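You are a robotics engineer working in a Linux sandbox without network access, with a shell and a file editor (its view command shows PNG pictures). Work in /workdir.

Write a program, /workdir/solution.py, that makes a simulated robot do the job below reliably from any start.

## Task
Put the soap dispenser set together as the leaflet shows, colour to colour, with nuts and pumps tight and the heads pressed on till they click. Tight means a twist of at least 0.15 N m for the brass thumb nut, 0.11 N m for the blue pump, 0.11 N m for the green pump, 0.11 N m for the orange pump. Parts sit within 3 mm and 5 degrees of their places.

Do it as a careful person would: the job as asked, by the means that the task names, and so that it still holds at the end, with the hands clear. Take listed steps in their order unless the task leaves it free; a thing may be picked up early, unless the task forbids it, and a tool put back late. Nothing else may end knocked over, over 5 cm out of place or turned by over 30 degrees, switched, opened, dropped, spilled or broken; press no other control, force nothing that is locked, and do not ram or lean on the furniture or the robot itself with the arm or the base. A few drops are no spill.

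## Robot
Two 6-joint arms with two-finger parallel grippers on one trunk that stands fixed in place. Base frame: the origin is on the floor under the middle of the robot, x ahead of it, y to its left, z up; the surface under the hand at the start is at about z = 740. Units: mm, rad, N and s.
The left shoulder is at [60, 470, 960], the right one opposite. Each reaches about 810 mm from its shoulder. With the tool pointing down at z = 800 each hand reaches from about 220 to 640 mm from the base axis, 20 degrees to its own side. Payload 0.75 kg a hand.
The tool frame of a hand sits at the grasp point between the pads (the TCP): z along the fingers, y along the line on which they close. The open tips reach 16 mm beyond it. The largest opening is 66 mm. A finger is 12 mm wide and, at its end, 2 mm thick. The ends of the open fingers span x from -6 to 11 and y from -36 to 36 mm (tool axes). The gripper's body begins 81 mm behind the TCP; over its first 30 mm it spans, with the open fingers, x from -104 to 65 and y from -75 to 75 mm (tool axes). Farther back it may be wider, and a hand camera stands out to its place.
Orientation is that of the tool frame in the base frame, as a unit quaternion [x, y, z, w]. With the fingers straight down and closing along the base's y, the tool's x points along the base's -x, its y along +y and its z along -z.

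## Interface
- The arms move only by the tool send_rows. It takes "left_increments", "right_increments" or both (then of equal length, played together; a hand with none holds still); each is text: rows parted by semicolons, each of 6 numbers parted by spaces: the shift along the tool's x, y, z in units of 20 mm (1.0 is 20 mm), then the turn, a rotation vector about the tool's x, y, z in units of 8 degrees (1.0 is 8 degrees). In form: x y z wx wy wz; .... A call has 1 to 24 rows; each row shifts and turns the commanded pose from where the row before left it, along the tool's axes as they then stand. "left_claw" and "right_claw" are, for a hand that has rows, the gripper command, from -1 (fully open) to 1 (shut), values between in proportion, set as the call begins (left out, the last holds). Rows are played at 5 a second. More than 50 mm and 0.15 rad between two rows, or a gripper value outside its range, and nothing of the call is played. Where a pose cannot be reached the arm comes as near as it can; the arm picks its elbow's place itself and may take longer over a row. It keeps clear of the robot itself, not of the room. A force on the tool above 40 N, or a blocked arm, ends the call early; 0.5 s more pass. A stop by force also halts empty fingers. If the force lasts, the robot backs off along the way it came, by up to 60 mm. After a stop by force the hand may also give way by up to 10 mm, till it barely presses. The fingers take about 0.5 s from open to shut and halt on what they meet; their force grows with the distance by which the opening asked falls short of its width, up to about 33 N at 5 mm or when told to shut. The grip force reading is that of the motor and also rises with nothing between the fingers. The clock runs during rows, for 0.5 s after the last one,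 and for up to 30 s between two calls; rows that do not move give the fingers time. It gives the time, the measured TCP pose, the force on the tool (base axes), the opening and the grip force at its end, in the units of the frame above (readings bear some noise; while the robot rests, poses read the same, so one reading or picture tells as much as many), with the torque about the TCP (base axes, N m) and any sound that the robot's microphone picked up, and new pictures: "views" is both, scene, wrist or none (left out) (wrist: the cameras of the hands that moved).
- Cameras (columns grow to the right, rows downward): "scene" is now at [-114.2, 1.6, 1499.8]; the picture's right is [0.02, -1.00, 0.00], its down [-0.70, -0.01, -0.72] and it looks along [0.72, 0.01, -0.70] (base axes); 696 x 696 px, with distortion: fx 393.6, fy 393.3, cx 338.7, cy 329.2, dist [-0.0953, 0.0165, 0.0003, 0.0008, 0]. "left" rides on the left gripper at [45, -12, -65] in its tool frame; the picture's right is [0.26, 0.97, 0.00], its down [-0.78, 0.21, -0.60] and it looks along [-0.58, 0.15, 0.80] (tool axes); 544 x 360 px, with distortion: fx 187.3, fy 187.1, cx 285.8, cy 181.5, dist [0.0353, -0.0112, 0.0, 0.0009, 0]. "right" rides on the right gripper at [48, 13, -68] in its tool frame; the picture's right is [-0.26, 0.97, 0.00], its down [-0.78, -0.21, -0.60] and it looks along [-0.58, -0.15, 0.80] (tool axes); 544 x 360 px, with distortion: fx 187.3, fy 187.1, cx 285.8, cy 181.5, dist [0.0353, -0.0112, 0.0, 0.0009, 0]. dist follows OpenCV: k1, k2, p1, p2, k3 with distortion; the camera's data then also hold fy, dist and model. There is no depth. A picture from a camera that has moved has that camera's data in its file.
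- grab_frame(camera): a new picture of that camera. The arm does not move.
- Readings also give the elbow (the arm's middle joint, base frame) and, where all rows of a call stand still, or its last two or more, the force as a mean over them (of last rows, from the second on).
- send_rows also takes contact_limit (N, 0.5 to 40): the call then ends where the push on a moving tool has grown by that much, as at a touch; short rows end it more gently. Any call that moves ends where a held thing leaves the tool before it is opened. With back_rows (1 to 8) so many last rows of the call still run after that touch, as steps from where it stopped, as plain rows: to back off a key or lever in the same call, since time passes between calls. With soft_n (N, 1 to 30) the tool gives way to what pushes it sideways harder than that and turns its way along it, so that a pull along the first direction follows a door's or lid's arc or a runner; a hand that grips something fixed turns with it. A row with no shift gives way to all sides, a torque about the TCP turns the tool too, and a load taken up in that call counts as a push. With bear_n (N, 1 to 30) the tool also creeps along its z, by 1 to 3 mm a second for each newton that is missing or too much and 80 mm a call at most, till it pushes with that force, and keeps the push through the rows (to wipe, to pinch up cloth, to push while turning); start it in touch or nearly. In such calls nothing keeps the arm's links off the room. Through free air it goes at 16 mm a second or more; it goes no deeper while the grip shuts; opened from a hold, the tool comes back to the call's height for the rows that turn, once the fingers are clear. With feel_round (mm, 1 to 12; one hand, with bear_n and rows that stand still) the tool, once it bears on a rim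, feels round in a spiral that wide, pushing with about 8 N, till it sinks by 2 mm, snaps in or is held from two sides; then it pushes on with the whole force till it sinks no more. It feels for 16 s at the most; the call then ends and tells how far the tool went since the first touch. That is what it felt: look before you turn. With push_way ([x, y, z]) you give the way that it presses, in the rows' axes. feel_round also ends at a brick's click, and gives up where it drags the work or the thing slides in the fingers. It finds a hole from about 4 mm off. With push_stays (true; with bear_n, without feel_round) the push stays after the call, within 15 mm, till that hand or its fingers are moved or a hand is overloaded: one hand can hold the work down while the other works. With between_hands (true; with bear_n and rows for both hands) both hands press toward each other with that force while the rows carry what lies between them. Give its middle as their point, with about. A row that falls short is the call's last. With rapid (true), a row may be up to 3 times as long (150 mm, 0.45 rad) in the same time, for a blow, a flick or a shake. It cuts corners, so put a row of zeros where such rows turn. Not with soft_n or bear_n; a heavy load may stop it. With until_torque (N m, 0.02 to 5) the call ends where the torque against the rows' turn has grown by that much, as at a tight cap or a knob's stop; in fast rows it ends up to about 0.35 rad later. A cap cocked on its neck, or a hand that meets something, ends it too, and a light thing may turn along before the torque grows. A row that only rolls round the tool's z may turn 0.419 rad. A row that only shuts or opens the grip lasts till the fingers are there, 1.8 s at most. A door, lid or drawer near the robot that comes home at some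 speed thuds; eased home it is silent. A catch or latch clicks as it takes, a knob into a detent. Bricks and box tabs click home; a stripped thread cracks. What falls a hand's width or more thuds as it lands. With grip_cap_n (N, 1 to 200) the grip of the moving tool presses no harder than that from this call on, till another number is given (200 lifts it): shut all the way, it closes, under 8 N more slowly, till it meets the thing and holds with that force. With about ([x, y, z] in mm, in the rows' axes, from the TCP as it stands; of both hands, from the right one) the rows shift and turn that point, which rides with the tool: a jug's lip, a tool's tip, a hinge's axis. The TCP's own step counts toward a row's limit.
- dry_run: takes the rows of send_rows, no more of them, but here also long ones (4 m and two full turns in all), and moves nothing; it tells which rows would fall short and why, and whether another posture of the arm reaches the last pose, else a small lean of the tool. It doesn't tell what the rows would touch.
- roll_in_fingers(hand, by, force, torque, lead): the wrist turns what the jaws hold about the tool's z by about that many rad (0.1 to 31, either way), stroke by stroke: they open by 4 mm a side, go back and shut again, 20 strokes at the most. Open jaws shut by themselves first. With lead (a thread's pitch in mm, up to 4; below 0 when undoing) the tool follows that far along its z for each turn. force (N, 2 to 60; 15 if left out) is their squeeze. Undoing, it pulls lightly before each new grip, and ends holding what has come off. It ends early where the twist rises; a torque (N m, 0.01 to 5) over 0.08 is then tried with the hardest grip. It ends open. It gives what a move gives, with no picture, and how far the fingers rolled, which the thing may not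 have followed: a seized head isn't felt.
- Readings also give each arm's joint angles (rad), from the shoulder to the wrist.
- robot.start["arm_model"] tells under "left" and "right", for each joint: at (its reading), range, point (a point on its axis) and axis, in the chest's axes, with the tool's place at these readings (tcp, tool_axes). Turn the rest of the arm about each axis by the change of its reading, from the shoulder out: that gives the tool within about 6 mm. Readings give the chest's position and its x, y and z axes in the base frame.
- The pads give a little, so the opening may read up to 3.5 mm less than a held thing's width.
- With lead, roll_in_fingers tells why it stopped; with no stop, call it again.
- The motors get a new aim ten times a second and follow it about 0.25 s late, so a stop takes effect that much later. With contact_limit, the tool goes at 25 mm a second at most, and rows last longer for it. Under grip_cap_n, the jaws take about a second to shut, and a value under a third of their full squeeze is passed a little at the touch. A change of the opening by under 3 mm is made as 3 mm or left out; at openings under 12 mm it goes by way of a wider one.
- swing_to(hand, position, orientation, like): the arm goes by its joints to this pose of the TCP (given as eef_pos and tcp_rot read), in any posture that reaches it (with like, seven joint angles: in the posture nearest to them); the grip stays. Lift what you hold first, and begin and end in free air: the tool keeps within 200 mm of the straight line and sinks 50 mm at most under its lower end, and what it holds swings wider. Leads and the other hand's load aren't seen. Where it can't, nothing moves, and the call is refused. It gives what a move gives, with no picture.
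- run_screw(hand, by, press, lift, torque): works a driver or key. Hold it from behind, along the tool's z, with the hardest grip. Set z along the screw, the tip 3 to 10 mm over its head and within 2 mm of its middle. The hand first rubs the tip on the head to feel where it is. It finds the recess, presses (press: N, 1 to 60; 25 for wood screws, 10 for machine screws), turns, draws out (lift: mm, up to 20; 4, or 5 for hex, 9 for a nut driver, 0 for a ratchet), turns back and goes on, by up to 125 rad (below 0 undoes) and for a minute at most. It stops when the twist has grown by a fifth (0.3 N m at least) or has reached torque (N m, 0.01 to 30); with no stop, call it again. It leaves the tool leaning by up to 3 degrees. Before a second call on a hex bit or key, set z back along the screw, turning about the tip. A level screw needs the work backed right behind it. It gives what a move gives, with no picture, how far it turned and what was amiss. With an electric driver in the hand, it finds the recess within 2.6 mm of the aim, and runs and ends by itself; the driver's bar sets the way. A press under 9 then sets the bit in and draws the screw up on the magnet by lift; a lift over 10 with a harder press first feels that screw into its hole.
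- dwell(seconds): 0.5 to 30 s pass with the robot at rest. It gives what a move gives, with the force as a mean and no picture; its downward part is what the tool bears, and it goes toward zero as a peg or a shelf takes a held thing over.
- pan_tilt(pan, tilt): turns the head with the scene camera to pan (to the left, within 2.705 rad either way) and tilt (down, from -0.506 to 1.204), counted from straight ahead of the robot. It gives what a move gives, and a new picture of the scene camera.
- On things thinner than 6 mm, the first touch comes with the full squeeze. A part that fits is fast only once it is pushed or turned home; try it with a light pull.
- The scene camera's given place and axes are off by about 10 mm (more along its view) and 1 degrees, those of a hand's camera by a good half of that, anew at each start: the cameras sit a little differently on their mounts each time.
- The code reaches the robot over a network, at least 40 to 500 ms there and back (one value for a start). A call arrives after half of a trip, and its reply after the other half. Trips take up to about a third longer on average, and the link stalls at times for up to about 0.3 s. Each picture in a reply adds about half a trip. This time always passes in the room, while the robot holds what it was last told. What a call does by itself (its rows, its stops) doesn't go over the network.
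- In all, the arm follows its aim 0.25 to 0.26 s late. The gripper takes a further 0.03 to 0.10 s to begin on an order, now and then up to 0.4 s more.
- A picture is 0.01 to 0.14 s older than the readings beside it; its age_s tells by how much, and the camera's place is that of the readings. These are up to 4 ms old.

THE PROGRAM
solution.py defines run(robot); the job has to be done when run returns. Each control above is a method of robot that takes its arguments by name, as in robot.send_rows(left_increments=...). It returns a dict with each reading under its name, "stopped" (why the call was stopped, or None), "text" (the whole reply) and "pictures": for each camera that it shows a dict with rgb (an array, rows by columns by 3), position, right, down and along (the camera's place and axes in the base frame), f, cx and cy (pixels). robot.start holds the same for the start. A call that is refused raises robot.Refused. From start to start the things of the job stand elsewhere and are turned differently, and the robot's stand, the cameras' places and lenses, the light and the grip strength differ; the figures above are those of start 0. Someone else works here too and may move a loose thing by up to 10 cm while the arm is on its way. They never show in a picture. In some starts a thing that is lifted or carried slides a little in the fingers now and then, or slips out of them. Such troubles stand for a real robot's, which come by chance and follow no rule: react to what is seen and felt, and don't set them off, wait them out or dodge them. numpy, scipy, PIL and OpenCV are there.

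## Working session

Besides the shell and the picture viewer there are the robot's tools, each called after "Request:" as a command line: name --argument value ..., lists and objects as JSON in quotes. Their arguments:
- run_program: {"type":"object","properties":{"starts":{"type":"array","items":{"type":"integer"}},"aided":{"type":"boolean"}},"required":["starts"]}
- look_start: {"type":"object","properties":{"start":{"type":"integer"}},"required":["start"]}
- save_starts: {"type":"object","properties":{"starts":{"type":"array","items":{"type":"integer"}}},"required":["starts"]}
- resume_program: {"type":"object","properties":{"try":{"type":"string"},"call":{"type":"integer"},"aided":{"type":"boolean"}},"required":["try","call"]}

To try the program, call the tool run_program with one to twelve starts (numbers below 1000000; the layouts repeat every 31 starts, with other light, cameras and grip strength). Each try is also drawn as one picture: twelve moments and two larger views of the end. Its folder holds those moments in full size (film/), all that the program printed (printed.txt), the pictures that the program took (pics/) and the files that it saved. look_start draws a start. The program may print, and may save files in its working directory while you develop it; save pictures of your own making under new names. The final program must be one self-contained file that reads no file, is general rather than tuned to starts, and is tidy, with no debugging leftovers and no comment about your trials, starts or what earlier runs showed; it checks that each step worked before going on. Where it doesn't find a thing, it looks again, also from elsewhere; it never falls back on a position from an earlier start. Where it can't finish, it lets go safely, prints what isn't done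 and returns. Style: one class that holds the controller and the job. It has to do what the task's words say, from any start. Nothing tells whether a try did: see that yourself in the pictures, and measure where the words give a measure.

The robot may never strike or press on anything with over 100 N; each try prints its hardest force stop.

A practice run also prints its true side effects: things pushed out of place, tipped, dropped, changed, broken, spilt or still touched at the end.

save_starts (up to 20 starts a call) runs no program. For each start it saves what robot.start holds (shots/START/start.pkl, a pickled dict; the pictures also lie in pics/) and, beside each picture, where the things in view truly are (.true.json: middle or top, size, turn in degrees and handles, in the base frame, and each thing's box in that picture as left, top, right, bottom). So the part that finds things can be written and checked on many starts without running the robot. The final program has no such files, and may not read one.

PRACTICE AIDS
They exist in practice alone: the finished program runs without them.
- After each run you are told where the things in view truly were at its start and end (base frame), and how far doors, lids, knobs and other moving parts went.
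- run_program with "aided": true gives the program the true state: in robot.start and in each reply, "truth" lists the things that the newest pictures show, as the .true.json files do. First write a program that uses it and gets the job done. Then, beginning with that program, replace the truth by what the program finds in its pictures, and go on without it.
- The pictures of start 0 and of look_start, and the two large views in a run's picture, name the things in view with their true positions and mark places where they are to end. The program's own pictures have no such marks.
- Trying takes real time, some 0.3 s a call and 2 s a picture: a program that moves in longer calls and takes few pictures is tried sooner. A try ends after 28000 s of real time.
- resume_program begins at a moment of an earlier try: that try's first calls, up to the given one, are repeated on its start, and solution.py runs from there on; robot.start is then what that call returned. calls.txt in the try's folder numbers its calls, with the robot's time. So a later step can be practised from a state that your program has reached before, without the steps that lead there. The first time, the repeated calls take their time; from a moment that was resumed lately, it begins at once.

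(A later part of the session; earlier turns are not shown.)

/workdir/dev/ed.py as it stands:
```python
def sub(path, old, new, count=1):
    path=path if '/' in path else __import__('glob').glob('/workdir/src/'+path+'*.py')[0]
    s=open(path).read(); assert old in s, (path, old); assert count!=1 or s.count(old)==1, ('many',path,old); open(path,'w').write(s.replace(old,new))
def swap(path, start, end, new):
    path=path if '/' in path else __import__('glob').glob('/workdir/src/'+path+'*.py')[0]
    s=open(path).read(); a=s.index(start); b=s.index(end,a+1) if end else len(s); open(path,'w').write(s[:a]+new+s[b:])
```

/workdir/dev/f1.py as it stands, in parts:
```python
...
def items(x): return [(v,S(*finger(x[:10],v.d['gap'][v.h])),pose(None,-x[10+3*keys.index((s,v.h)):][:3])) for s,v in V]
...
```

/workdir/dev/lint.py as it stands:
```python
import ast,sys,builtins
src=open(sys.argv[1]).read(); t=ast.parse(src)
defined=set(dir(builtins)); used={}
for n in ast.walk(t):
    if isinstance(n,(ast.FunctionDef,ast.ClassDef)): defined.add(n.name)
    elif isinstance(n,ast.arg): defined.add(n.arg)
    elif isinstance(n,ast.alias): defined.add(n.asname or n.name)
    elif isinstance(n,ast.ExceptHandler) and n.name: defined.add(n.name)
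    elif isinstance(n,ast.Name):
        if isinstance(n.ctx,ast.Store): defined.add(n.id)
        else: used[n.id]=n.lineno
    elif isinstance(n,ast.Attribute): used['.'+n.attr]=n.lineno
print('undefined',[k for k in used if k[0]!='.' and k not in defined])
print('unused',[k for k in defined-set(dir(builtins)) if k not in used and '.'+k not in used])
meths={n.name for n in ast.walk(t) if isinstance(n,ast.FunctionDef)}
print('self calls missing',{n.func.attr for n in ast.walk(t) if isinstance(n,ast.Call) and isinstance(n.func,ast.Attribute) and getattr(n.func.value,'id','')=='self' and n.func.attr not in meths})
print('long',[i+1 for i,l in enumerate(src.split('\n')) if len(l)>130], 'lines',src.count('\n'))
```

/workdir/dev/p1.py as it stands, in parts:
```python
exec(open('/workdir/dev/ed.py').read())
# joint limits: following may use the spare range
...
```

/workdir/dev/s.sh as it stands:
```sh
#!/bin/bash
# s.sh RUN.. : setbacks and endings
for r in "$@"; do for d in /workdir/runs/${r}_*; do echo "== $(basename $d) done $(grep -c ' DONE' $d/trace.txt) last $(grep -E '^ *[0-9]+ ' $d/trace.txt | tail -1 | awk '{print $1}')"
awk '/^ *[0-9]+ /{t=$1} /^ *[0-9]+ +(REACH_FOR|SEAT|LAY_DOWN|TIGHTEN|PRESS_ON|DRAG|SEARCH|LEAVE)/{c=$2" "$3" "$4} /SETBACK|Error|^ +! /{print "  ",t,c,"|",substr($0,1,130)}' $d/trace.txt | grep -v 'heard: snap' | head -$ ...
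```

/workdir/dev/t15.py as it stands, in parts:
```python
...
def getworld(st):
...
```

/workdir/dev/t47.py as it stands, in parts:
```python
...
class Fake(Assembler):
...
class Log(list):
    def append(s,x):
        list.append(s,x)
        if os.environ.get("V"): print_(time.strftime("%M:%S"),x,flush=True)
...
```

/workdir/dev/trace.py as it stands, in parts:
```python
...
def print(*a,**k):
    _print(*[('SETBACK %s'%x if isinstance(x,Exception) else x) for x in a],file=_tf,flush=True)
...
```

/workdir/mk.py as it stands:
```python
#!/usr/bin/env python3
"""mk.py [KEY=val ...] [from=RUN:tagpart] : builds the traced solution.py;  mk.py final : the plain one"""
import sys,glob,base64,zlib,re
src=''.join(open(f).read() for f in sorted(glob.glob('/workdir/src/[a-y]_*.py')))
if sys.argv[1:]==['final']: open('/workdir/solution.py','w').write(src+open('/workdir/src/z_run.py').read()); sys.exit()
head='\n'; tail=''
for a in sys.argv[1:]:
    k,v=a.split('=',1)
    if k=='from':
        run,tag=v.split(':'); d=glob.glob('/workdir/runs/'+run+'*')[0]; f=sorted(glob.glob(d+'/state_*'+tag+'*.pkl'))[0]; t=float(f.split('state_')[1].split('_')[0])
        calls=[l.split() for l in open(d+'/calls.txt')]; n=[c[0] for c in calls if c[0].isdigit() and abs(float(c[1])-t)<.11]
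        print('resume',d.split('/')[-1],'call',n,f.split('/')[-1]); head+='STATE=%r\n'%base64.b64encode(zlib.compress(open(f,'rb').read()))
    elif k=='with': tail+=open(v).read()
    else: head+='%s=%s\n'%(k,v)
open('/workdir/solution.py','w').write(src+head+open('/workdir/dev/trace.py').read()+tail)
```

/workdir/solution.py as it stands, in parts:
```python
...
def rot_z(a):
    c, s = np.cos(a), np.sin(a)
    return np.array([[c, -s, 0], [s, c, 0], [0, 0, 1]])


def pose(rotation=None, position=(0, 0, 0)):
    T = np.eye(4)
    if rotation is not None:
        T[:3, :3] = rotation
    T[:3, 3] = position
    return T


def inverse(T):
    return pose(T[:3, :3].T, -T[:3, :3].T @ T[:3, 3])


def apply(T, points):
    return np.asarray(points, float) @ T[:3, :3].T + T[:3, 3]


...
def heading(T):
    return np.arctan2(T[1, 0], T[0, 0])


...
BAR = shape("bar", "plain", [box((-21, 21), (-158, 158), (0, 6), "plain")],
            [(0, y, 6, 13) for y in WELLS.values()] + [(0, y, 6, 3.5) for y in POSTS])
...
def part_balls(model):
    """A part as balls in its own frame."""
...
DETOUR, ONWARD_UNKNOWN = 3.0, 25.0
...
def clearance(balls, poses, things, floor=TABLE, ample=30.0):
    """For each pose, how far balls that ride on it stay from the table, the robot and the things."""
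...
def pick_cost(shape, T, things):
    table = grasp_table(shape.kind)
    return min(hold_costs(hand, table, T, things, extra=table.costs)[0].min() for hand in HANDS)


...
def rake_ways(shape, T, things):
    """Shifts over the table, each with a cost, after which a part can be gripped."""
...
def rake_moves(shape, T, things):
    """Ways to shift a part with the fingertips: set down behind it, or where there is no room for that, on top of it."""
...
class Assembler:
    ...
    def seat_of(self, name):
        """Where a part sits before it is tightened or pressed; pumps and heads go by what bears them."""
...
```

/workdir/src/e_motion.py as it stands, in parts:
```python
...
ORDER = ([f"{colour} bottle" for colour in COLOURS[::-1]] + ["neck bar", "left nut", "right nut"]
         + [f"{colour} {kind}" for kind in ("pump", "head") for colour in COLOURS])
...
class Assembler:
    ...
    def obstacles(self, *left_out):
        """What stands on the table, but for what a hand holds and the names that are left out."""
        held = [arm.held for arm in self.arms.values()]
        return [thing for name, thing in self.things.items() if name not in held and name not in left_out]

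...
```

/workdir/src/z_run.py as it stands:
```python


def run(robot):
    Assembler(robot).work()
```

```bash
cd /workdir && export OMP_NUM_THREADS=1 OPENBLAS_NUM_THREADS=1 && sed -n 1997p solution.py; cat > dev/t63.py <<'E'
exec(open('/workdir/dev/t47.py').read().split('print_=print')[0])
class Log(list): pass
n=int(sys.argv[1])
x=Fake(getworld(n),np.random.default_rng(n))
for p in ORDER[:3]: x.things[p].T=x.seat_of(p); x.fitted.append(p)
S=x.things['stand'].T
print({k:apply(inverse(S),v.T[:3,3]).round() .tolist()+[round(np.degrees(heading(inverse(S)@v.T)))] for k,v in x.things.items()})
x.things['neck bar'].T=S@pose(rot_z(float(sys.argv[4]) if len(sys.argv)>4 else 0),(float(sys.argv[2]),float(sys.argv[3]),0))
th=x.obstacles('neck bar'); T=x.things['neck bar'].T
t=time.time(); print('pick',pick_cost(BAR,T,th),time.time()-t)
for k,v in x.things.items():
    if k!='neck bar': print(k,clearance(part_balls(BAR),T[None],[v],floor=0,ample=140).round(1))
print([(round(c,1),w.round()) for c,w in rake_ways(BAR,T,th)])
mv=rake_moves(BAR,T,th); print(len(mv),time.time()-t)
E
python dev/t63.py 1 -75 10; sed -n 1,60p src/e_motion.py | grep -n "DRAGS" ; grep -n "DRAGS =" -A4 src/*.py
```

```text
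        for held, cost in [(taken.grasp, DETOUR)] if taken.width < 5 else [(inverse(arm.grip), DETOUR), (taken.grasp, 4 * DETOUR)]:
{'stand': [0.0, 0.0, 0.0, 0], 'leaflet': [234.0, 96.0, -1.0, -4], 'neck bar': [-155.0, 115.0, 16.0, -3], 'peg board': [-138.0, -197.0, -1.0, -3], 'pump holder': [34.0, -333.0, 0.0, -3], 'blue bottle': [0.0, 85.0, 10.0, 0], 'green bottle': [0.0, 0.0, 10.0, 0], 'orange bottle': [0.0, -85.0, 10.0, 0], 'blue pump': [-98.0, -48.0, 13.0, -95], 'green pump': [106.0, -141.0, 15.0, 2], 'orange pump': [-44.0, -263.0, 14.0, -160], 'blue head': [120.0, -101.0, 0.0, 139], 'green head': [-93.0, -253.0, 0.0, -110], 'orange head': [-116.0, -456.0, 1.0, 43], 'left nut': [-11.0, 397.0, 0.0, 8], 'right nut': [-88.0, 335.0, -0.0, -8], 'rest': [-155.0, 114.0, 0.0, -3]}
pick inf 0.11988019943237305
stand [11.5]
leaflet [140.]
peg board [6.5]
pump holder [95.2]
blue bottle [31.4]
green bottle [31.4]
orange bottle [31.4]
blue pump [-7.3]
green pump [95.5]
orange pump [30.6]
blue head [140.]
green head [92.9]
orange head [140.]
left nut [140.]
right nut [140.]
rest [34.3]
[(np.float64(13.4), array([-26.,  15.,   0.])), (np.float64(14.0), array([-29.,   8.,   0.])), (np.float64(14.1), array([-42.,  42.,   0.])), (np.float64(14.2), array([-30.,  52.,   0.])), (np.float64(14.6), array([-30., -52.,   0.])), (np.float64(14.7), array([-42., -42.,   0.])), (np.float64(15.7), array([-95., -55.,   0.])), (np.float64(15.7), array([-78.,  78.,   0.])), (np.float64(15.7), array([-95.,  55.,   0.])), (np.float64(15.8), array([-78., -78.,   0.])), (np.float64(15.9), array([-106.,  -28.,    0.])), (np.float64(15.9), array([-28., 106.,   0.])), (np.float64(16.2), array([-30.,   0.,   0.])), (np.float64(16.4), array([-26., -15.,   0.])), (np.float64(16.5), array([-55., -95.,   0.])),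 (np.float64(16.9), array([-29.,  -8.,   0.])), (np.float64(18.0), array([-90., 156.,   0.])), (np.float64(18.1), array([-127.,  127.,    0.])), (np.float64(18.1), array([-127., -127.,    0.])), (np.float64(18.2), array([  0., 180.,   0.]))]
131 10.456400632858276
36:DRAGS = {"pump holder": Record(distances=(20, 40, 70, 110, 160), leeway=30), "stand": Record(distances=(16, 28, 40), leeway=38)}
src/e_motion.py:36:DRAGS = {"pump holder": Record(distances=(20, 40, 70, 110, 160), leeway=30), "stand": Record(distances=(16, 28, 40), leeway=38)}
src/e_motion.py-37-# Heights at which a part that has got away may have come to lie: on the stand's base, on a bottle, on the bar.
src/e_motion.py-38-LEDGES = (TABLE + 30, TABLE + 70, TABLE + 113)
src/e_motion.py-39-CREEP = 10.0
src/e_motion.py-40-Setback = RuntimeError
```

```bash
cd /workdir && ls runs/077_start342 runs/077_start342/film; ls runs/077_start342/pics | tail -12
```

```text
runs/077_start342:
calls.txt
film
film.png
pics
printed.txt
solution.py

runs/077_start342/film:
00_0s.png
01_44s.png
02_79s.png
03_129s.png
04_180s.png
05_320s.png
06_446s.png
07_646s.png
08_758s.png
09_934s.png
10_1093s.png
11_1342s.png
805_right.json
805_right.png
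813_right.json
813_right.png
815_right.json
815_right.png
817_right.json
817_right.png
819_right.json
819_right.png
821_right.json
821_right.png
```

View /workdir/runs/077_start342/film/11_1342s.png

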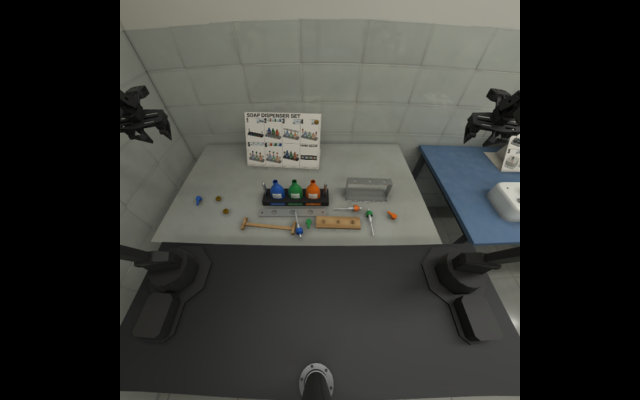

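```bash
cd /workdir && export OMP_NUM_THREADS=1 OPENBLAS_NUM_THREADS=1 && python - <<'E'
exec(open('dev/ed.py').read())
sub('g','''        for held, cost in [(taken.grasp, DETOUR)] if taken.width < 5 else [(inverse(arm.grip), DETOUR), (taken.grasp, 4 * DETOUR)]:
''','''        grasps = [(taken.grasp, DETOUR)] if taken.width < 5 else [(inverse(arm.grip), DETOUR), (taken.grasp, 4 * DETOUR)]
        for held, cost in grasps:
''')
E
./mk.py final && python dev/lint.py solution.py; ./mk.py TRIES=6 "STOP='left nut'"
```

```text
undefined []
unused ['run', '_', '__init__']
self calls missing set()
long [] lines 2599
```

Request:
run_program --starts '[341,342,219,220,225,175,166,183]' --aided true

```text
start 341: the program ran to its end; ended at 716 s after 398 calls; force stops 0; side effects: none; picture: runs/078_start341/film.png
truly, at the start (base frame, mm): neck bar middle [389.0, 44.0, 759.0], turned -93.0 degrees; blue dispenser bottle middle [538.0, 517.0, 800.0], turned 118.0 degrees; green dispenser bottle middle [376.0, 280.0, 800.0], turned -103.0 degrees; orange dispenser bottle middle [583.0, 302.0, 800.0], turned 9.0 degrees; brass thumb nut middle [737.0, 486.0, 748.0], turned -136.0 degrees; brass thumb nut middle [388.0, 458.0, 748.0], turned 48.0 degrees; blue pump middle [567.0, -433.0, 754.0], turned -52.0 degrees; blue pump head middle [356.0, -324.0, 751.0], turned -108.0 degrees; green pump middle [696.0, -386.0, 754.0], turned 108.0 degrees; green pump head middle [579.0, -231.0, 751.0], turned -28.0 degrees; orange pump middle [716.0, -273.0, 754.0], turned 82.0 degrees; orange pump head middle [485.0, 56.0, 751.0], turned 49.0 degrees; bar rest middle [389.0, 44.0, 748.0], turned -93.0 degrees; peg board middle [521.0, -257.0, 752.0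], turned -102.0 degrees; dispenser stand middle [568.0, 50.0, 803.0], turned -90.0 degrees; pump holder middle [656.0, -296.0, 794.0], turned -102.0 degrees
truly, at the end (base frame, mm): neck bar middle [560.0, 60.0, 850.0], turned -93.0 degrees; blue dispenser bottle middle [565.0, 144.0, 810.0], turned 90.0 degrees; green dispenser bottle middle [562.0, 59.0, 810.0], turned -90.0 degrees; orange dispenser bottle middle [558.0, -26.0, 810.0], turned -91.0 degrees; brass thumb nut middle [737.0, 486.0, 748.0], turned -136.0 degrees; brass thumb nut middle [388.0, 458.0, 748.0], turned 48.0 degrees; blue pump middle [567.0, -433.0, 754.0], turned -52.0 degrees; blue pump head middle [356.0, -324.0, 751.0], turned -108.0 degrees; green pump middle [696.0, -386.0, 754.0], turned 108.0 degrees; green pump head middle [579.0, -231.0, 751.0], turned -28.0 degrees; orange pump middle [716.0, -273.0, 754.0], turned 82.0 degrees; orange pump head middle [485.0, 56.0, 751.0], turned 49.0 degrees; dispenser stand middle [561.0, 59.0, 803.0], turned -93.0 degrees; bar rest middle [390.0, 43.0, 748.0], turned -93.0 degrees; leaflet middle [853.0, 173.0, 873.0], turned -83.0 degrees; pump holder middle [659.0, -185.0, 794.0], turned -104.0 degrees
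4 done; real 963

start 342: the program ran to its end; ended at 629 s after 378 calls; force stops 0; side effects: none; picture: runs/078_start342/film.png
truly, at the start (base frame, mm): neck bar middle [312.0, 213.0, 759.0], turned -93.0 degrees; blue dispenser bottle middle [466.0, 618.0, 800.0], turned -50.0 degrees; green dispenser bottle middle [600.0, 184.0, 800.0], turned -137.0 degrees; orange dispenser bottle middle [297.0, 453.0, 800.0], turned 111.0 degrees; brass thumb nut middle [384.0, 433.0, 748.0], turned -123.0 degrees; brass thumb nut middle [461.0, 496.0, 748.0], turned -165.0 degrees; blue pump middle [363.0, 79.0, 754.0], turned 106.0 degrees; blue pump head middle [579.0, 6.0, 751.0], turned -129.0 degrees; green pump middle [551.0, -62.0, 754.0], turned -143.0 degrees; green pump head middle [373.0, -166.0, 751.0], turned -20.0 degrees; orange pump middle [430.0, -138.0, 754.0], turned 173.0 degrees; orange pump head middle [363.0, -350.0, 751.0], turned 133.0 degrees; peg board middle [331.0, -99.0, 752.0], turned -93.0 degrees; dispenser stand middle [468.0, 100.0, 803.0], turned -90.0 degrees; bar rest middle [312.0, 213.0, 748.0], turned -93.0 degrees; pump holder middle [504.0, -235.0, 794.0], turned -92.0 degrees
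truly, at the end (base frame, mm): neck bar middle [457.0, 109.0, 850.0], turned -93.0 degrees; blue dispenser bottle middle [463.0, 193.0, 810.0], turned -88.0 degrees; green dispenser bottle middle [459.0, 107.0, 810.0], turned -97.0 degrees; orange dispenser bottle middle [453.0, 24.0, 810.0], turned -96.0 degrees; brass thumb nut middle [384.0, 433.0, 748.0], turned -123.0 degrees; brass thumb nut middle [461.0, 496.0, 748.0], turned -165.0 degrees; blue pump middle [363.0, 79.0, 754.0], turned 106.0 degrees; blue pump head middle [511.0, 405.0, 751.0], turned -1.0 degrees; green pump middle [331.0, -247.0, 754.0], turned 179.0 degrees; green pump head middle [373.0, -166.0, 751.0], turned -20.0 degrees; orange pump middle [430.0, -138.0, 754.0], turned 173.0 degrees; orange pump head middle [363.0, -350.0, 751.0], turned 133.0 degrees; dispenser stand middle [458.0, 108.0, 803.0], turned -93.0 degrees; bar rest middle [312.0, 213.0, 748.0], turned -93.0 degrees; peg board middle [331.0, -99.0, 752.0], turned -93.0 degrees; leaflet middle [793.0, 188.0, 873.0], turned -94.0 degrees
4 done; real 863

start 219: the program ran to its end; ended at 571 s after 293 calls; force stops 0; side effects: none; picture: runs/078_start219/film.png
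truly, at the start (base frame, mm): neck bar middle [313.0, 50.0, 759.0], turned -90.0 degrees; blue dispenser bottle middle [396.0, 351.0, 800.0], turned 3.0 degrees; green dispenser bottle middle [271.0, 261.0, 800.0], turned -144.0 degrees; orange dispenser bottle middle [270.0, 388.0, 800.0], turned 152.0 degrees; brass thumb nut middle [453.0, 451.0, 748.0], turned -121.0 degrees; brass thumb nut middle [612.0, 96.0, 748.0], turned 17.0 degrees; blue pump middle [545.0, -73.0, 754.0], turned -104.0 degrees; blue pump head middle [264.0, -304.0, 751.0], turned -155.0 degrees; green pump middle [229.0, -151.0, 746.0], turned 72.0 degrees; green pump head middle [408.0, -236.0, 751.0], turned 3.0 degrees; orange pump middle [378.0, -113.0, 755.0], turned -130.0 degrees; orange pump head middle [386.0, 111.0, 751.0], turned -102.0 degrees; dispenser stand middle [468.0, 50.0, 803.0], turned -90.0 degrees; bar rest middle [313.0, 50.0, 748.0], turned -90.0 degrees; peg board middle [348.0, -260.0, 752.0], turned -90.0 degrees; pump holder middle [488.0, -270.0, 794.0], turned -90.0 degrees
truly, at the end (base frame, mm): neck bar middle [467.0, 50.0, 850.0], turned -90.0 degrees; blue dispenser bottle middle [467.0, 135.0, 810.0], turned -91.0 degrees; green dispenser bottle middle [469.0, 50.0, 810.0], turned -93.0 degrees; orange dispenser bottle middle [468.0, -36.0, 810.0], turned -87.0 degrees; brass thumb nut middle [453.0, 451.0, 748.0], turned -121.0 degrees; brass thumb nut middle [612.0, 96.0, 748.0], turned 17.0 degrees; blue pump middle [363.0, 8.0, 754.0], turned -91.0 degrees; blue pump head middle [264.0, -304.0, 751.0], turned -155.0 degrees; green pump middle [229.0, -151.0, 746.0], turned 72.0 degrees; green pump head middle [408.0, -236.0, 751.0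], turned 3.0 degrees; orange pump middle [378.0, -113.0, 755.0], turned -130.0 degrees; orange pump head middle [386.0, 111.0, 751.0], turned -102.0 degrees; dispenser stand middle [468.0, 50.0, 803.0], turned -90.0 degrees; bar rest middle [314.0, 49.0, 748.0], turned -90.0 degrees; leaflet middle [757.0, 50.0, 873.0], turned -90.0 degrees; pump holder middle [488.0, -270.0, 794.0], turned -90.0 degrees
4 done; real 780

start 220: the program ran to its end; ended at 453 s after 273 calls; force stops 0; side effects: none; picture: runs/078_start220/film.png
truly, at the start (base frame, mm): neck bar middle [359.0, -2.0, 759.0], turned -85.0 degrees; blue dispenser bottle middle [385.0, 362.0, 800.0], turned 165.0 degrees; green dispenser bottle middle [291.0, 230.0, 800.0], turned -59.0 degrees; orange dispenser bottle middle [440.0, 453.0, 800.0], turned 100.0 degrees; brass thumb nut middle [561.0, 63.0, 748.0], turned -33.0 degrees; brass thumb nut middle [682.0, 298.0, 748.0], turned -1.0 degrees; blue pump middle [466.0, -445.0, 754.0], turned 159.0 degrees; blue pump head middle [312.0, -312.0, 751.0], turned 105.0 degrees; green pump middle [244.0, -137.0, 754.0], turned -105.0 degrees; green pump head middle [581.0, -299.0, 751.0], turned 99.0 degrees; orange pump middle [448.0, -371.0, 758.0], turned 114.0 degrees; orange pump head middle [358.0, -211.0, 751.0], turned 98.0 degrees; bar rest middle [359.0, -2.0, 748.0], turned -85.0 degrees; dispenser stand middle [468.0, 0.0, 803.0], turned -90.0 degrees; peg board middle [347.0, -324.0, 752.0], turned -88.0 degrees; pump holder middle [489.0, -335.0, 794.0], turned -86.0 degrees
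truly, at the end (base frame, mm): neck bar middle [468.0, 0.0, 850.0], turned -90.0 degrees; blue dispenser bottle middle [468.0, 84.0, 810.0], turned 90.0 degrees; green dispenser bottle middle [468.0, 0.0, 810.0], turned -89.0 degrees; orange dispenser bottle middle [468.0, -86.0, 810.0], turned -89.0 degrees; brass thumb nut middle [290.0, -4.0, 748.0], turned -66.0 degrees; brass thumb nut middle [682.0, 298.0, 748.0], turned -1.0 degrees; blue pump middle [466.0, -445.0, 754.0], turned 159.0 degrees; blue pump head middle [312.0, -312.0, 751.0], turned 105.0 degrees; green pump middle [244.0, -137.0, 754.0], turned -105.0 degrees; green pump head middle [581.0, -299.0, 751.0], turned 99.0 degrees; orange pump middle [448.0, -371.0, 758.0], turned 114.0 degrees; orange pump head middle [358.0, -211.0, 751.0], turned 98.0 degrees; dispenser stand middle [468.0, 0.0, 803.0], turned -90.0 degrees; bar rest middle [359.0, -2.0, 748.0], turned -85.0 degrees; leaflet middle [762.0, 11.0, 873.0], turned -86.0 degrees; pump holder middle [489.0, -335.0, 794.0], turned -86.0 degrees
4 done; real 728

start 225: the program ran to its end; ended at 887 s after 504 calls; force stops 0; side effects: ds holder was pushed out of place; picture: runs/078_start225/film.png
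truly, at the start (base frame, mm): neck bar middle [320.0, -66.0, 759.0], turned -88.0 degrees; blue dispenser bottle middle [540.0, 187.0, 800.0], turned -93.0 degrees; green dispenser bottle middle [392.0, 210.0, 800.0], turned 162.0 degrees; orange dispenser bottle middle [576.0, 284.0, 800.0], turned 78.0 degrees; brass thumb nut middle [379.0, 98.0, 748.0], turned 47.0 degrees; brass thumb nut middle [596.0, 47.0, 748.0], turned 101.0 degrees; blue pump middle [612.0, -200.0, 754.0], turned -146.0 degrees; blue pump head middle [299.0, -468.0, 751.0], turned 31.0 degrees; green pump middle [580.0, -267.0, 758.0], turned 51.0 degrees; green pump head middle [617.0, -386.0, 751.0], turned 40.0 degrees; orange pump middle [454.0, -380.0, 752.0], turned -158.0 degrees; orange pump head middle [551.0, -521.0, 751.0], turned -109.0 degrees; bar rest middle [320.0, -66.0, 748.0], turned -88.0 degrees; dispenser stand middle [518.0, -50.0, 803.0], turned -90.0 degrees; peg board middle [351.0, -351.0, 752.0], turned -105.0 degrees; pump holder middle [538.0, -370.0, 794.0], turned -90.0 degrees
truly, at the end (base frame, mm): neck bar middle [490.0, -19.0, 850.0], turned -80.0 degrees; blue dispenser bottle middle [474.0, 65.0, 810.0], turned -80.0 degrees; green dispenser bottle middle [488.0, -19.0, 810.0], turned 101.0 degrees; orange dispenser bottle middle [502.0, -103.0, 810.0], turned 103.0 degrees; brass thumb nut middle [379.0, 98.0, 748.0], turned 47.0 degrees; brass thumb nut middle [399.0, -44.0, 748.0], turned 96.0 degrees; blue pump middle [611.0, -200.0, 753.0], turned -147.0 degrees; blue pump head middle [299.0, -468.0, 751.0], turned 31.0 degrees; green pump middle [525.0, -262.0, 758.0], turned 35.0 degrees; green pump head middle [424.0, -475.0, 751.0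], turned -2.0 degrees; orange pump middle [448.0, -422.0, 754.0], turned -25.0 degrees; orange pump head middle [551.0, -521.0, 751.0], turned -109.0 degrees; dispenser stand middle [488.0, -18.0, 803.0], turned -80.0 degrees; bar rest middle [320.0, -66.0, 748.0], turned -88.0 degrees; leaflet middle [849.0, -114.0, 873.0], turned -94.0 degrees; pump holder middle [526.0, -356.0, 794.0], turned -52.0 degrees
4 done; real 1121

start 175: the program ran to its end; ended at 527 s after 310 calls; force stops 0; side effects: none; picture: runs/078_start175/film.png
truly, at the start (base frame, mm): neck bar middle [382.0, 14.0, 759.0], turned -96.0 degrees; blue dispenser bottle middle [556.0, 173.0, 800.0], turned -19.0 degrees; green dispenser bottle middle [632.0, 68.0, 800.0], turned 125.0 degrees; orange dispenser bottle middle [448.0, 326.0, 800.0], turned -92.0 degrees; brass thumb nut middle [411.0, 210.0, 748.0], turned 124.0 degrees; brass thumb nut middle [539.0, 264.0, 748.0], turned -29.0 degrees; blue pump middle [652.0, -328.0, 754.0], turned -161.0 degrees; blue pump head middle [314.0, -326.0, 751.0], turned 27.0 degrees; green pump middle [456.0, -391.0, 754.0], turned 104.0 degrees; green pump head middle [482.0, -529.0, 751.0], turned 117.0 degrees; orange pump middle [317.0, -472.0, 754.0], turned 154.0 degrees; orange pump head middle [437.0, -220.0, 751.0], turned 176.0 degrees; bar rest middle [382.0, 14.0, 748.0], turned -96.0 degrees; dispenser stand middle [518.0, -50.0, 803.0], turned -90.0 degrees; pump holder middle [538.0, -370.0, 794.0], turned -90.0 degrees; peg board middle [398.0, -360.0, 752.0], turned -90.0 degrees
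truly, at the end (base frame, mm): neck bar middle [517.0, -51.0, 850.0], turned -90.0 degrees; blue dispenser bottle middle [518.0, 35.0, 810.0], turned -89.0 degrees; green dispenser bottle middle [518.0, -49.0, 810.0], turned 90.0 degrees; orange dispenser bottle middle [517.0, -134.0, 810.0], turned -90.0 degrees; brass thumb nut middle [411.0, 210.0, 748.0], turned 124.0 degrees; brass thumb nut middle [539.0, 264.0, 748.0], turned -29.0 degrees; blue pump middle [652.0, -328.0, 754.0], turned -161.0 degrees; blue pump head middle [314.0, -326.0, 751.0], turned 27.0 degrees; green pump middle [456.0, -391.0, 754.0], turned 104.0 degrees; green pump head middle [482.0, -529.0, 751.0], turned 117.0 degrees; orange pump middle [317.0, -472.0, 754.0], turned 154.0 degrees; orange pump head middle [437.0, -220.0, 751.0], turned 176.0 degrees; dispenser stand middle [518.0, -50.0, 803.0], turned -90.0 degrees; bar rest middle [382.0, 14.0, 748.0], turned -96.0 degrees; leaflet middle [815.0, -24.0, 873.0], turned -84.0 degrees; pump holder middle [538.0, -370.0, 794.0], turned -90.0 degrees
4 done; real 826

start 166: the program ran to its end; ended at 559 s after 333 calls; force stops 0; side effects: none; picture: runs/078_start166/film.png
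truly, at the start (base frame, mm): neck bar middle [353.0, 41.0, 759.0], turned -74.0 degrees; blue dispenser bottle middle [576.0, 190.0, 800.0], turned 151.0 degrees; green dispenser bottle middle [622.0, -24.0, 800.0], turned -19.0 degrees; orange dispenser bottle middle [458.0, 353.0, 800.0], turned 14.0 degrees; brass thumb nut middle [392.0, 288.0, 748.0], turned -172.0 degrees; brass thumb nut middle [484.0, 171.0, 748.0], turned 85.0 degrees; blue pump middle [454.0, -372.0, 754.0], turned 89.0 degrees; blue pump head middle [310.0, -246.0, 751.0], turned -100.0 degrees; green pump middle [487.0, -444.0, 754.0], turned -180.0 degrees; green pump head middle [633.0, -284.0, 751.0], turned -139.0 degrees; orange pump middle [681.0, -159.0, 754.0], turned -63.0 degrees; peg board middle [398.0, -360.0, 752.0], turned -90.0 degrees; bar rest middle [353.0, 41.0, 748.0], turned -74.0 degrees; dispenser stand middle [518.0, -50.0, 803.0], turned -90.0 degrees; pump holder middle [538.0, -370.0, 794.0], turned -90.0 degrees
truly, at the end (base frame, mm): neck bar middle [517.0, -52.0, 850.0], turned -90.0 degrees; blue dispenser bottle middle [517.0, 35.0, 810.0], turned 90.0 degrees; green dispenser bottle middle [518.0, -51.0, 810.0], turned 91.0 degrees; orange dispenser bottle middle [518.0, -135.0, 810.0], turned -87.0 degrees; brass thumb nut middle [392.0, 288.0, 748.0], turned -172.0 degrees; brass thumb nut middle [484.0, 171.0, 748.0], turned 85.0 degrees; blue pump middle [454.0, -372.0, 754.0], turned 89.0 degrees; blue pump head middle [310.0, -246.0, 751.0], turned -100.0 degrees; green pump middle [487.0, -444.0, 754.0], turned -180.0 degrees; green pump head middle [633.0, -284.0, 751.0], turned -139.0 degrees; orange pump middle [681.0, -159.0,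 754.0], turned -63.0 degrees; orange pump head middle [620.0, -368.0, 751.0], turned -47.0 degrees; dispenser stand middle [518.0, -50.0, 803.0], turned -90.0 degrees; bar rest middle [353.0, 41.0, 748.0], turned -74.0 degrees; leaflet middle [824.0, -61.0, 873.0], turned -95.0 degrees; pump holder middle [538.0, -370.0, 794.0], turned -90.0 degrees
4 done; real 836

start 183: the program ran to its end; ended at 536 s after 244 calls; force stops 0; side effects: none; picture: runs/078_start183/film.png
truly, at the start (base frame, mm): neck bar middle [363.0, 26.0, 759.0], turned -97.0 degrees; blue dispenser bottle middle [539.0, 343.0, 800.0], turned 14.0 degrees; green dispenser bottle middle [362.0, 246.0, 800.0], turned -50.0 degrees; orange dispenser bottle middle [565.0, 251.0, 800.0], turned -140.0 degrees; brass thumb nut middle [602.0, 418.0, 748.0], turned -145.0 degrees; brass thumb nut middle [621.0, 357.0, 748.0], turned -22.0 degrees; blue pump middle [521.0, -393.0, 754.0], turned -9.0 degrees; blue pump head middle [236.0, -197.0, 751.0], turned -167.0 degrees; green pump middle [552.0, 47.0, 754.0], turned -125.0 degrees; green pump head middle [429.0, -427.0, 751.0], turned -156.0 degrees; orange pump middle [314.0, -317.0, 755.0], turned 13.0 degrees; orange pump head middle [437.0, -350.0, 751.0], turned -93.0 degrees; peg board middle [386.0, -325.0, 752.0], turned -80.0 degrees; pump holder middle [525.0, -312.0, 794.0], turned -80.0 degrees; dispenser stand middle [468.0, 0.0, 803.0], turned -90.0 degrees; bar rest middle [363.0, 26.0, 748.0], turned -97.0 degrees
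truly, at the end (base frame, mm): neck bar middle [469.0, 1.0, 850.0], turned -90.0 degrees; blue dispenser bottle middle [468.0, 86.0, 810.0], turned -89.0 degrees; green dispenser bottle middle [468.0, 0.0, 810.0], turned -91.0 degrees; orange dispenser bottle middle [469.0, -85.0, 810.0], turned -89.0 degrees; brass thumb nut middle [602.0, 418.0, 748.0], turned -145.0 degrees; brass thumb nut middle [621.0, 357.0, 748.0], turned -22.0 degrees; blue pump middle [521.0, -393.0, 754.0], turned -9.0 degrees; blue pump head middle [236.0, -197.0, 751.0], turned -167.0 degrees; green pump middle [552.0, 47.0, 754.0], turned -125.0 degrees; green pump head middle [429.0, -427.0, 751.0], turned -156.0 degrees; orange pump middle [314.0, -317.0, 755.0], turned 13.0 degrees; orange pump head middle [437.0, -350.0, 751.0], turned -93.0 degrees; dispenser stand middle [468.0, 0.0, 803.0], turned -90.0 degrees; bar rest middle [365.0, 27.0, 748.0], turned -96.0 degrees; leaflet middle [763.0, 47.0, 873.0], turned -85.0 degrees; pump holder middle [525.0, -312.0, 794.0], turned -80.0 degrees
4 done; real 768
```

```bash
cd /workdir; N=12 dev/s.sh 078; for d in runs/078_*; do echo $d; grep -nE "SEAT neck|DONE|PECK|peck" $d/trace.txt | awk '{printf "%s ", $0}' | cut -c1-200; echo; done | head -0; grep -B2 -A45 "neck bar" runs/078_start341/trace.txt | tail -70 | cut -c1-170
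```

```text
== 078_start166 done 4 last 559
   231 LAY_DOWN left left | SETBACK the orange bottle has slipped in the fingers
== 078_start175 done 4 last 527
   331 REACH_FOR green bottle | SETBACK the green bottle isn't held well enough
== 078_start183 done 4 last 535
== 078_start219 done 4 last 571
   278 REACH_FOR blue pump | SETBACK there is no room to take the blue pump that way
== 078_start220 done 4 last 453
== 078_start225 done 4 last 887
   348 REACH_FOR right nut | SETBACK there is no room to take the right nut that way
   704 REACH_FOR green pump | SETBACK there is no room to take the green pump that way
== 078_start341 done 4 last 716
   318 REACH_FOR orange pump | SETBACK there is no room to take the orange pump that way
   532 SEAT neck bar | SETBACK the left arm can't follow its way
   572 LAY_DOWN left left | SETBACK the neck bar has slipped in the fingers
== 078_start342 done 4 last 629
   475 SEAT orange bottle | SETBACK the orange bottle has slipped in the fingers
 445  refit stand 0.61/-0.2 d [-0.5  0.8  0.2] err [-2.6 -0.2  0.3] l0/0
 448  grip 0.58/0.8 gap 20.7 d [ 0.1 -0.1  0.2] [-0.  0.  0.] err [-1.2 -1.1 -1.5] l0/1
 448  refit stand 0.61/-0.2 d [ 0.3 -0.1 -0.4] err [-2.3 -0.3 -0.1] l0/0
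 452  peck [ 0.1  0.  12.5]
 457  LEAVE left blue bottle
 461   refit stand 0.68/-0.1 d [-0.1 -0.2  0.2] err [-2.4 -0.7  0.1] l0/0
 461   refit blue bottle 0.74/0.1 d [ 0.3 -0.2 -0.6] err [-1.7 -1.  -0.1] l0/0
 461 DONE blue bottle [ 0.  0. 70.] yaw 185.0 tilt 0 stand [568.0, 50.0] -90.0 bottle 95.0 real 681
 467 refit stand 0.75/0.0 d [ 0.7 -1.   0.5] err [-1.7 -1.6  0.5] l0/0
 467 REACH_FOR neck bar left c9 w42 tilt33 e1.67
 473  refit neck bar 0.92/0.2 d [0.  0.  1.1] err [-2.1 -1.4 -0.4] l0/0
 476  refit neck bar 0.91/0.2 d [-0.   0.1  0.1] err [-2.1 -1.3 -0.3] l0/0
 476  refit orange head 0.89/0.1 d [ 0.  -0.2 -0.9] err [-2.3 -1.7 -0.7] l1/0
 476  refit rest 0.58/-0.6 d [0.3 4.2 0.2] err [-1.8  2.4  0.1] l0/0
 480 grip 0.82/0.4 gap 41.6 d [0.5 0.1 0.2] [0. 0. 0.] err [-2.1 -0.9 -0.2] l0/0
 485 grip 0.77/0.4 gap 41.6 d [-0.1  0.1  0.1] [ 0.  0. -0.] err [-2.7 -1.4 -0.5] l1/0
 485 SEAT neck bar left c6 w42 tilt33 e0.66
 488  grip 0.91/0.4 gap 41.6 d [ 0.1 -0.1 -0.1] [0. 0. 0.] err [-1.5 -0.7 -0.1] l1/0
 488  PEEK left stand
 491   grip 0.87/0.4 gap 41.6 d [-0.1  0.   0.1] [-0. -0.  0.] err [-2.2 -0.8 -0.8] l1/0
 493  refit stand 0.76/0.1 d [-0.5  0.1 -0.8] err [-2.1 -1.5 -0.3] l0/0
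 496  grip 0.94/0.3 gap 41.6 d [ 0.1 -0.1 -0.3] [ 0. -0.  0.] err [-1.8 -1.1  0.2] l0/1
 496  refit stand 0.73/0.1 d [-0.1  0.1  0.3] err [-2.2 -1.4 -0. ] l0/0
 502  peck [ 4.2 -0.8 14. ]
 508  peck [ 1.2 -0.5 13.7]
 515  peck [ 2.1 -1.6  8.7]
 523  peck [3.7 0.6 8.4]
 526  grip 0.92/0.3 gap 41.6 d [-0.5  0.  -0.7] [ 1.  3. -2.] err [-1.7 -0.6 -0. ] l4/4
 526  refit stand 0.73/-0.0 d [-0.1 -0.   0.1] err [-2.3 -1.4  0.1] l0/0
 532  peck [1.1 0.1 9.4]
SETBACK the left arm can't follow its way
 532 RECOVER neck bar
 539  SEARCH stand
 562   found stand [-2.3 -1.5 -0.1] l0/0
 562 LAY_DOWN left left c15 w42 tilt30 e1.62
 572  grip 0.74/0.4 gap 41.6 d [-0.5  0.   0.3] [  1. -13.   0.] err [-2.2 -0.9 -0.8] l13/13
SETBACK the neck bar has slipped in the fingers
 572 RECOVER neck bar
 574 LAY_DOWN left left c12 w42 tilt43 e1.70
 577  grip 0.88/0.5 gap 41.6 d [ 0. -0. -0.] [ 0. -0.  0.] err [-2.5 -0.7 -0.5] l0/1
 585  SEARCH neck bar
 620   found neck bar [-1.9 -1.1 -0.1] l0/0
 630 refit stand 0.85/-0.2 d [0.7 0.8 0.1] err [-1.7 -0.7  0.1] l0/0
 630 REACH_FOR neck bar left c7 w42 tilt36 e1.62
 636  refit neck bar 0.88/0.0 d [0.  0.6 0.2] err [-1.9 -0.5  0. ] l0/0
 638  refit neck bar 0.86/0.1 d [-0.1 -0.9 -0.3] err [-2.  -1.4 -0.2] l0/0
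 638  refit orange head 0.85/0.4 d [ 0.8 -0.7  0.8] err [-1.6 -2.5  0.1] l0/0
 638  refit rest 0.41/-0.4 d [0. 0. 0.] err [-1.8  3.4  0.1] l0/0
 642 grip 0.65/0.1 gap 41.4 d [-0.2 -0.  -0.3] [ 0. -0. -0.] err [-2.  -1.5  0.2] l0/0
 647 grip 0.71/-0.0 gap 41.4 d [ 0.1  0.  -0.2] [-0. -0.  0.] err [-2.7 -0.9  0.3] l1/1
 647 SEAT neck bar left c7 w42 tilt36 e0.69
 650  grip 0.87/-0.0 gap 41.4 d [ 0.4 -0.3 -0.6] [ 0.  0. -0.] err [-2.5 -0.6  0.4] l0/1
 650  PEEK left stand
 653   grip 0.86/0.2 gap 41.4 d [-0.6  0.3  1. ] [-0.  0.  0.] err [-2.6 -1.8  0.1] l0/1
 655  refit stand 0.00/0.0 d [0. 0. 0.] err [-1.7 -0.7  0.1] l0/0
 658  grip 0.87/0.0 gap 41.4 d [ 0.6 -0.3 -0.9] [-0. -0. -0.] err [-2.5 -0.7  0.3] l0/0
 658  refit stand 0.00/0.0 d [0. 0. 0.] err [-1.7 -0.7  0.1] l0/0
 664  peck [2.3 0.1 9.8]
 671  peck [ 2.4 -1.6 15.6]
 678  peck [ 2.7 -2.1 14.1]
 684  peck [ 1.2 -0.8  9.3]
 688  grip 0.56/-0.0 gap 41.4 d [-0.4 -0.1  1.4] [-0.  0. -1.] err [-2.9 -3.4 -1.5] l1/4
 688  refit stand 0.00/0.0 d [0. 0. 0.] err [-1.7 -0.7  0.1] l0/0
 693  peck [-2.2 -1.8  6.8]
 701  peck [ 1.4 -2.7  7. ]
 709  peck [-2.1 -2.   0.7]
 712  LEAVE left neck bar
 716   refit stand 0.72/0.3 d [-0.7  1.1 -0.1] err [-2.8  0.4 -0.1] l0/0
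 716   refit neck bar 0.75/0.1 d [-0.3 -0.   0.8] err [-2.4 -0.7  1. ] l0/0
 716 DONE neck bar [ -1.1   0.9 110. ] yaw 0.0 tilt 0 stand [561.0, 59.0] -93.0 bottle  real 963
```

```bash
cd /workdir && for d in runs/078_* runs/075_* runs/074_*; do echo -n "$(basename $d) "; awk '/SEAT neck bar/{on=1; printf "| %s %s %s %s: ",$5,$6,$8,$9} /DONE neck bar/{on=0; printf " => %s",$0} on&&/peck/{gsub(/[\[\]]/,""); printf "%d ",$NF}' $d/trace.txt | cut -c1-230; echo; done | grep -v '^$'; grep -A28 "REACH_FOR neck bar" runs/078_start342/trace.txt | cut -c1-150
```

```text
078_start166 | right c3 tilt27 e0.89: 10 10 9 9 7 10 6 2 0  =>  559 DONE neck bar [ -1.  -2. 110.] yaw 0.0 tilt 0 stand [518.0, -50.0] -90.0 bottle  real 836
078_start175 | right c3 tilt27 e0.87: 9 13 9 9 6  =>  527 DONE neck bar [ -1.  -1. 110.] yaw 0.0 tilt 0 stand [518.0, -50.0] -90.0 bottle  real 826
078_start183 | right c3 tilt30 e0.95: 10 9 8 18 11 1 2 2  =>  535 DONE neck bar [  1.   1. 110.] yaw 0.0 tilt 0 stand [468.0, 0.0] -90.0 bottle  real 768
078_start219 | left c2 tilt13 e0.97: 4  =>  571 DONE neck bar [ -1.   0. 110.] yaw 0.0 tilt 0 stand [468.0, 50.0] -90.0 bottle  real 780
078_start220 | left c2 tilt27 e0.93: 4  =>  453 DONE neck bar [  0.   0. 110.] yaw 0.0 tilt 0 stand [468.0, 0.0] -90.0 bottle  real 728
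078_start225 | left c3 tilt30 e0.94: 4  =>  887 DONE neck bar [  1.8  -1.3 110. ] yaw 0.0 tilt 0 stand [488.0, -18.0] -80.0 bottle  real 1121
078_start341 | left c6 tilt33 e0.66: 14 13 8 8 9 | left c7 tilt36 e0.69: 9 15 14 9 6 7 0  =>  716 DONE neck bar [ -1.1   0.9 110. ] yaw 0.0 tilt 0 stand [561.0, 59.0] -93.0 bottle  real 963
078_start342 | left c2 tilt0 e1.07: 2  =>  629 DONE neck bar [ -1.1   0.9 110. ] yaw 0.0 tilt 0 stand [458.0, 108.0] -93.0 bottle  real 863
075_start226 | left c1 tilt9 e1.15: 3  =>  405 DONE neck bar [ -1.   1. 110.] yaw 180.0 tilt 0 stand [418.0, 50.0] -90.0 bottle  real 646
075_start227 | right c1 tilt6 e1.11: 0  =>  589 DONE neck bar [  1.   1. 110.] yaw 0.0 tilt 0 stand [418.0, -50.0] -90.0 bottle  real 862
075_start228 | right c2 tilt27 e0.91: 3 2 1 1  =>  579 DONE neck bar [  0.   1. 110.] yaw 0.0 tilt 0 stand [518.0, -50.0] -90.0 bottle  real 853
075_start232 | left c1 tilt27 e1.14: 3  =>  648 DONE neck bar [  0.  -2. 110.] yaw 0.0 tilt 0 stand [468.0, 50.0] -90.0 bottle  real 851
075_start234 | right c2 tilt27 e0.98: | right c5 tilt27 e0.96: 10  =>  526 DONE neck bar [  1.   1. 110.] yaw 0.0 tilt 0 stand [468.0, 0.0] -90.0 bottle  real 774
075_start235 | left c1 tilt3 e1.08: 5  =>  489 DONE neck bar [ -1.   0. 110.] yaw 0.0 tilt 0 stand [468.0, 100.0] -90.0 bottle  real 738
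075_start236 | left c1 tilt1 e1.18: 4  =>  426 DONE neck bar [ -1.   0. 110.] yaw 0.0 tilt 0 stand [468.0, 150.0] -90.0 bottle  real 703
075_start250 | left c1 tilt18 e1.07: 4  =>  558 DONE neck bar [  1.  -1. 110.] yaw 0.0 tilt 0 stand [468.0, 50.0] -90.0 bottle  real 773
074_start218 | left c1 tilt3 e1.04: 4  =>  574 DONE neck bar [  1.  -1. 110.] yaw 0.0 tilt 0 stand [468.0, 100.0] -90.0 bottle  real 664
074_start219 | left c1 tilt27 e1.24: | left c4 tilt27 e1.24: | left c7 tilt26 e1.25: 
074_start220 | left c2 tilt27 e0.95: 4  =>  456 DONE neck bar [  1.  -2. 110.] yaw 0.0 tilt 0 stand [468.0, 0.0] -90.0 bottle  real 609
074_start222 | left c1 tilt15 e1.03: 2  =>  415 DONE neck bar [  0.   1. 110.] yaw 0.0 tilt 0 stand [468.0, 50.0] -90.0 bottle  real 551
074_start223 | left c1 tilt27 e1.02: 5  =>  467 DONE neck bar [  1.  -1. 110.] yaw 0.0 tilt 0 stand [468.0, 0.0] -90.0 bottle  real 607
074_start224 | left c1 tilt18 e1.10: 3  =>  452 DONE neck bar [  0.  -1. 110.] yaw 0.0 tilt 0 stand [468.0, 50.0] -90.0 bottle  real 579
074_start225 | right c3 tilt27 e0.82: 23 22 21 22 23 23 23 12 4 4 1  => 1138 DONE neck bar [  0.1   1.  110. ] yaw -1.0 tilt 0 stand [504.0, -42.0] -84.0 bottle  real 1279
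074_start247 | right c1 tilt18 e1.07: 6  =>  442 DONE neck bar [  1.   1. 110.] yaw 0.0 tilt 0 stand [468.0, -50.0] -90.0 bottle  real 597
 587 REACH_FOR neck bar left c1 w42 tilt0 e2.06
 593  refit neck bar 0.97/0.1 d [-1.1 -1.4  0. ] err [0.8 0.4 0.8] l0/0
 595  refit neck bar 0.99/0.1 d [-0.  -0.1 -0.1] err [0.8 0.3 0.7] l0/0
 595  refit blue pump 0.87/-0.3 d [-1.6 -1.   1.7] err [0.2 2.1 2.2] l90/88
 595  refit rest 0.64/-0.3 d [-1.9 -5.9 -0.4] err [ 0.1 -4.   0.3] l0/0
 599 grip 0.95/0.2 gap 41.5 d [-0.5  0.1 -0.1] [ 0. -0.  0.] err [ 1.3 -0.1  0.7] l0/0
 602 grip 0.84/0.3 gap 41.5 d [ 0.  -0.   0.1] [ 0. -0.  0.] err [0.5 0.3 0.4] l1/0
 602 SEAT neck bar left c2 w42 tilt0 e1.07
 607  grip 0.91/0.2 gap 41.5 d [-0.2  0.   0.1] [ 0.  0. -0.] err [3.  2.3 0.9] l0/1
 607  PEEK left stand
 611   grip 0.83/0.2 gap 41.5 d [ 0.1  0.  -0.1] [-0.  0.  0.] err [1.4 2.2 0.2] l0/0
 613  refit stand 0.77/-0.1 d [-1.4  0.9  0.5] err [1.8 1.6 0.1] l0/0
 616  grip 0.87/0.2 gap 41.5 d [-0.1 -0.   0.1] [ 0.  0. -0.] err [3.1 2.5 1.1] l0/0
 616  refit stand 0.77/-0.1 d [-0.  0.  0.] err [1.8 1.6 0.1] l0/0
 622  peck [0.3 2.  2.2]
 625  LEAVE left neck bar
 629   refit stand 0.94/0.4 d [ 1.3  0.8 -0.4] err [ 2.6  2.3 -0.3] l0/0
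 629   refit neck bar 0.96/0.2 d [-0.1  1.6  1.6] err [3.2 3.  1.6] l1/0
 629 DONE neck bar [ -1.1   0.9 110. ] yaw 0.0 tilt 0 stand [458.0, 108.0] -93.0 bottle  real 863
```

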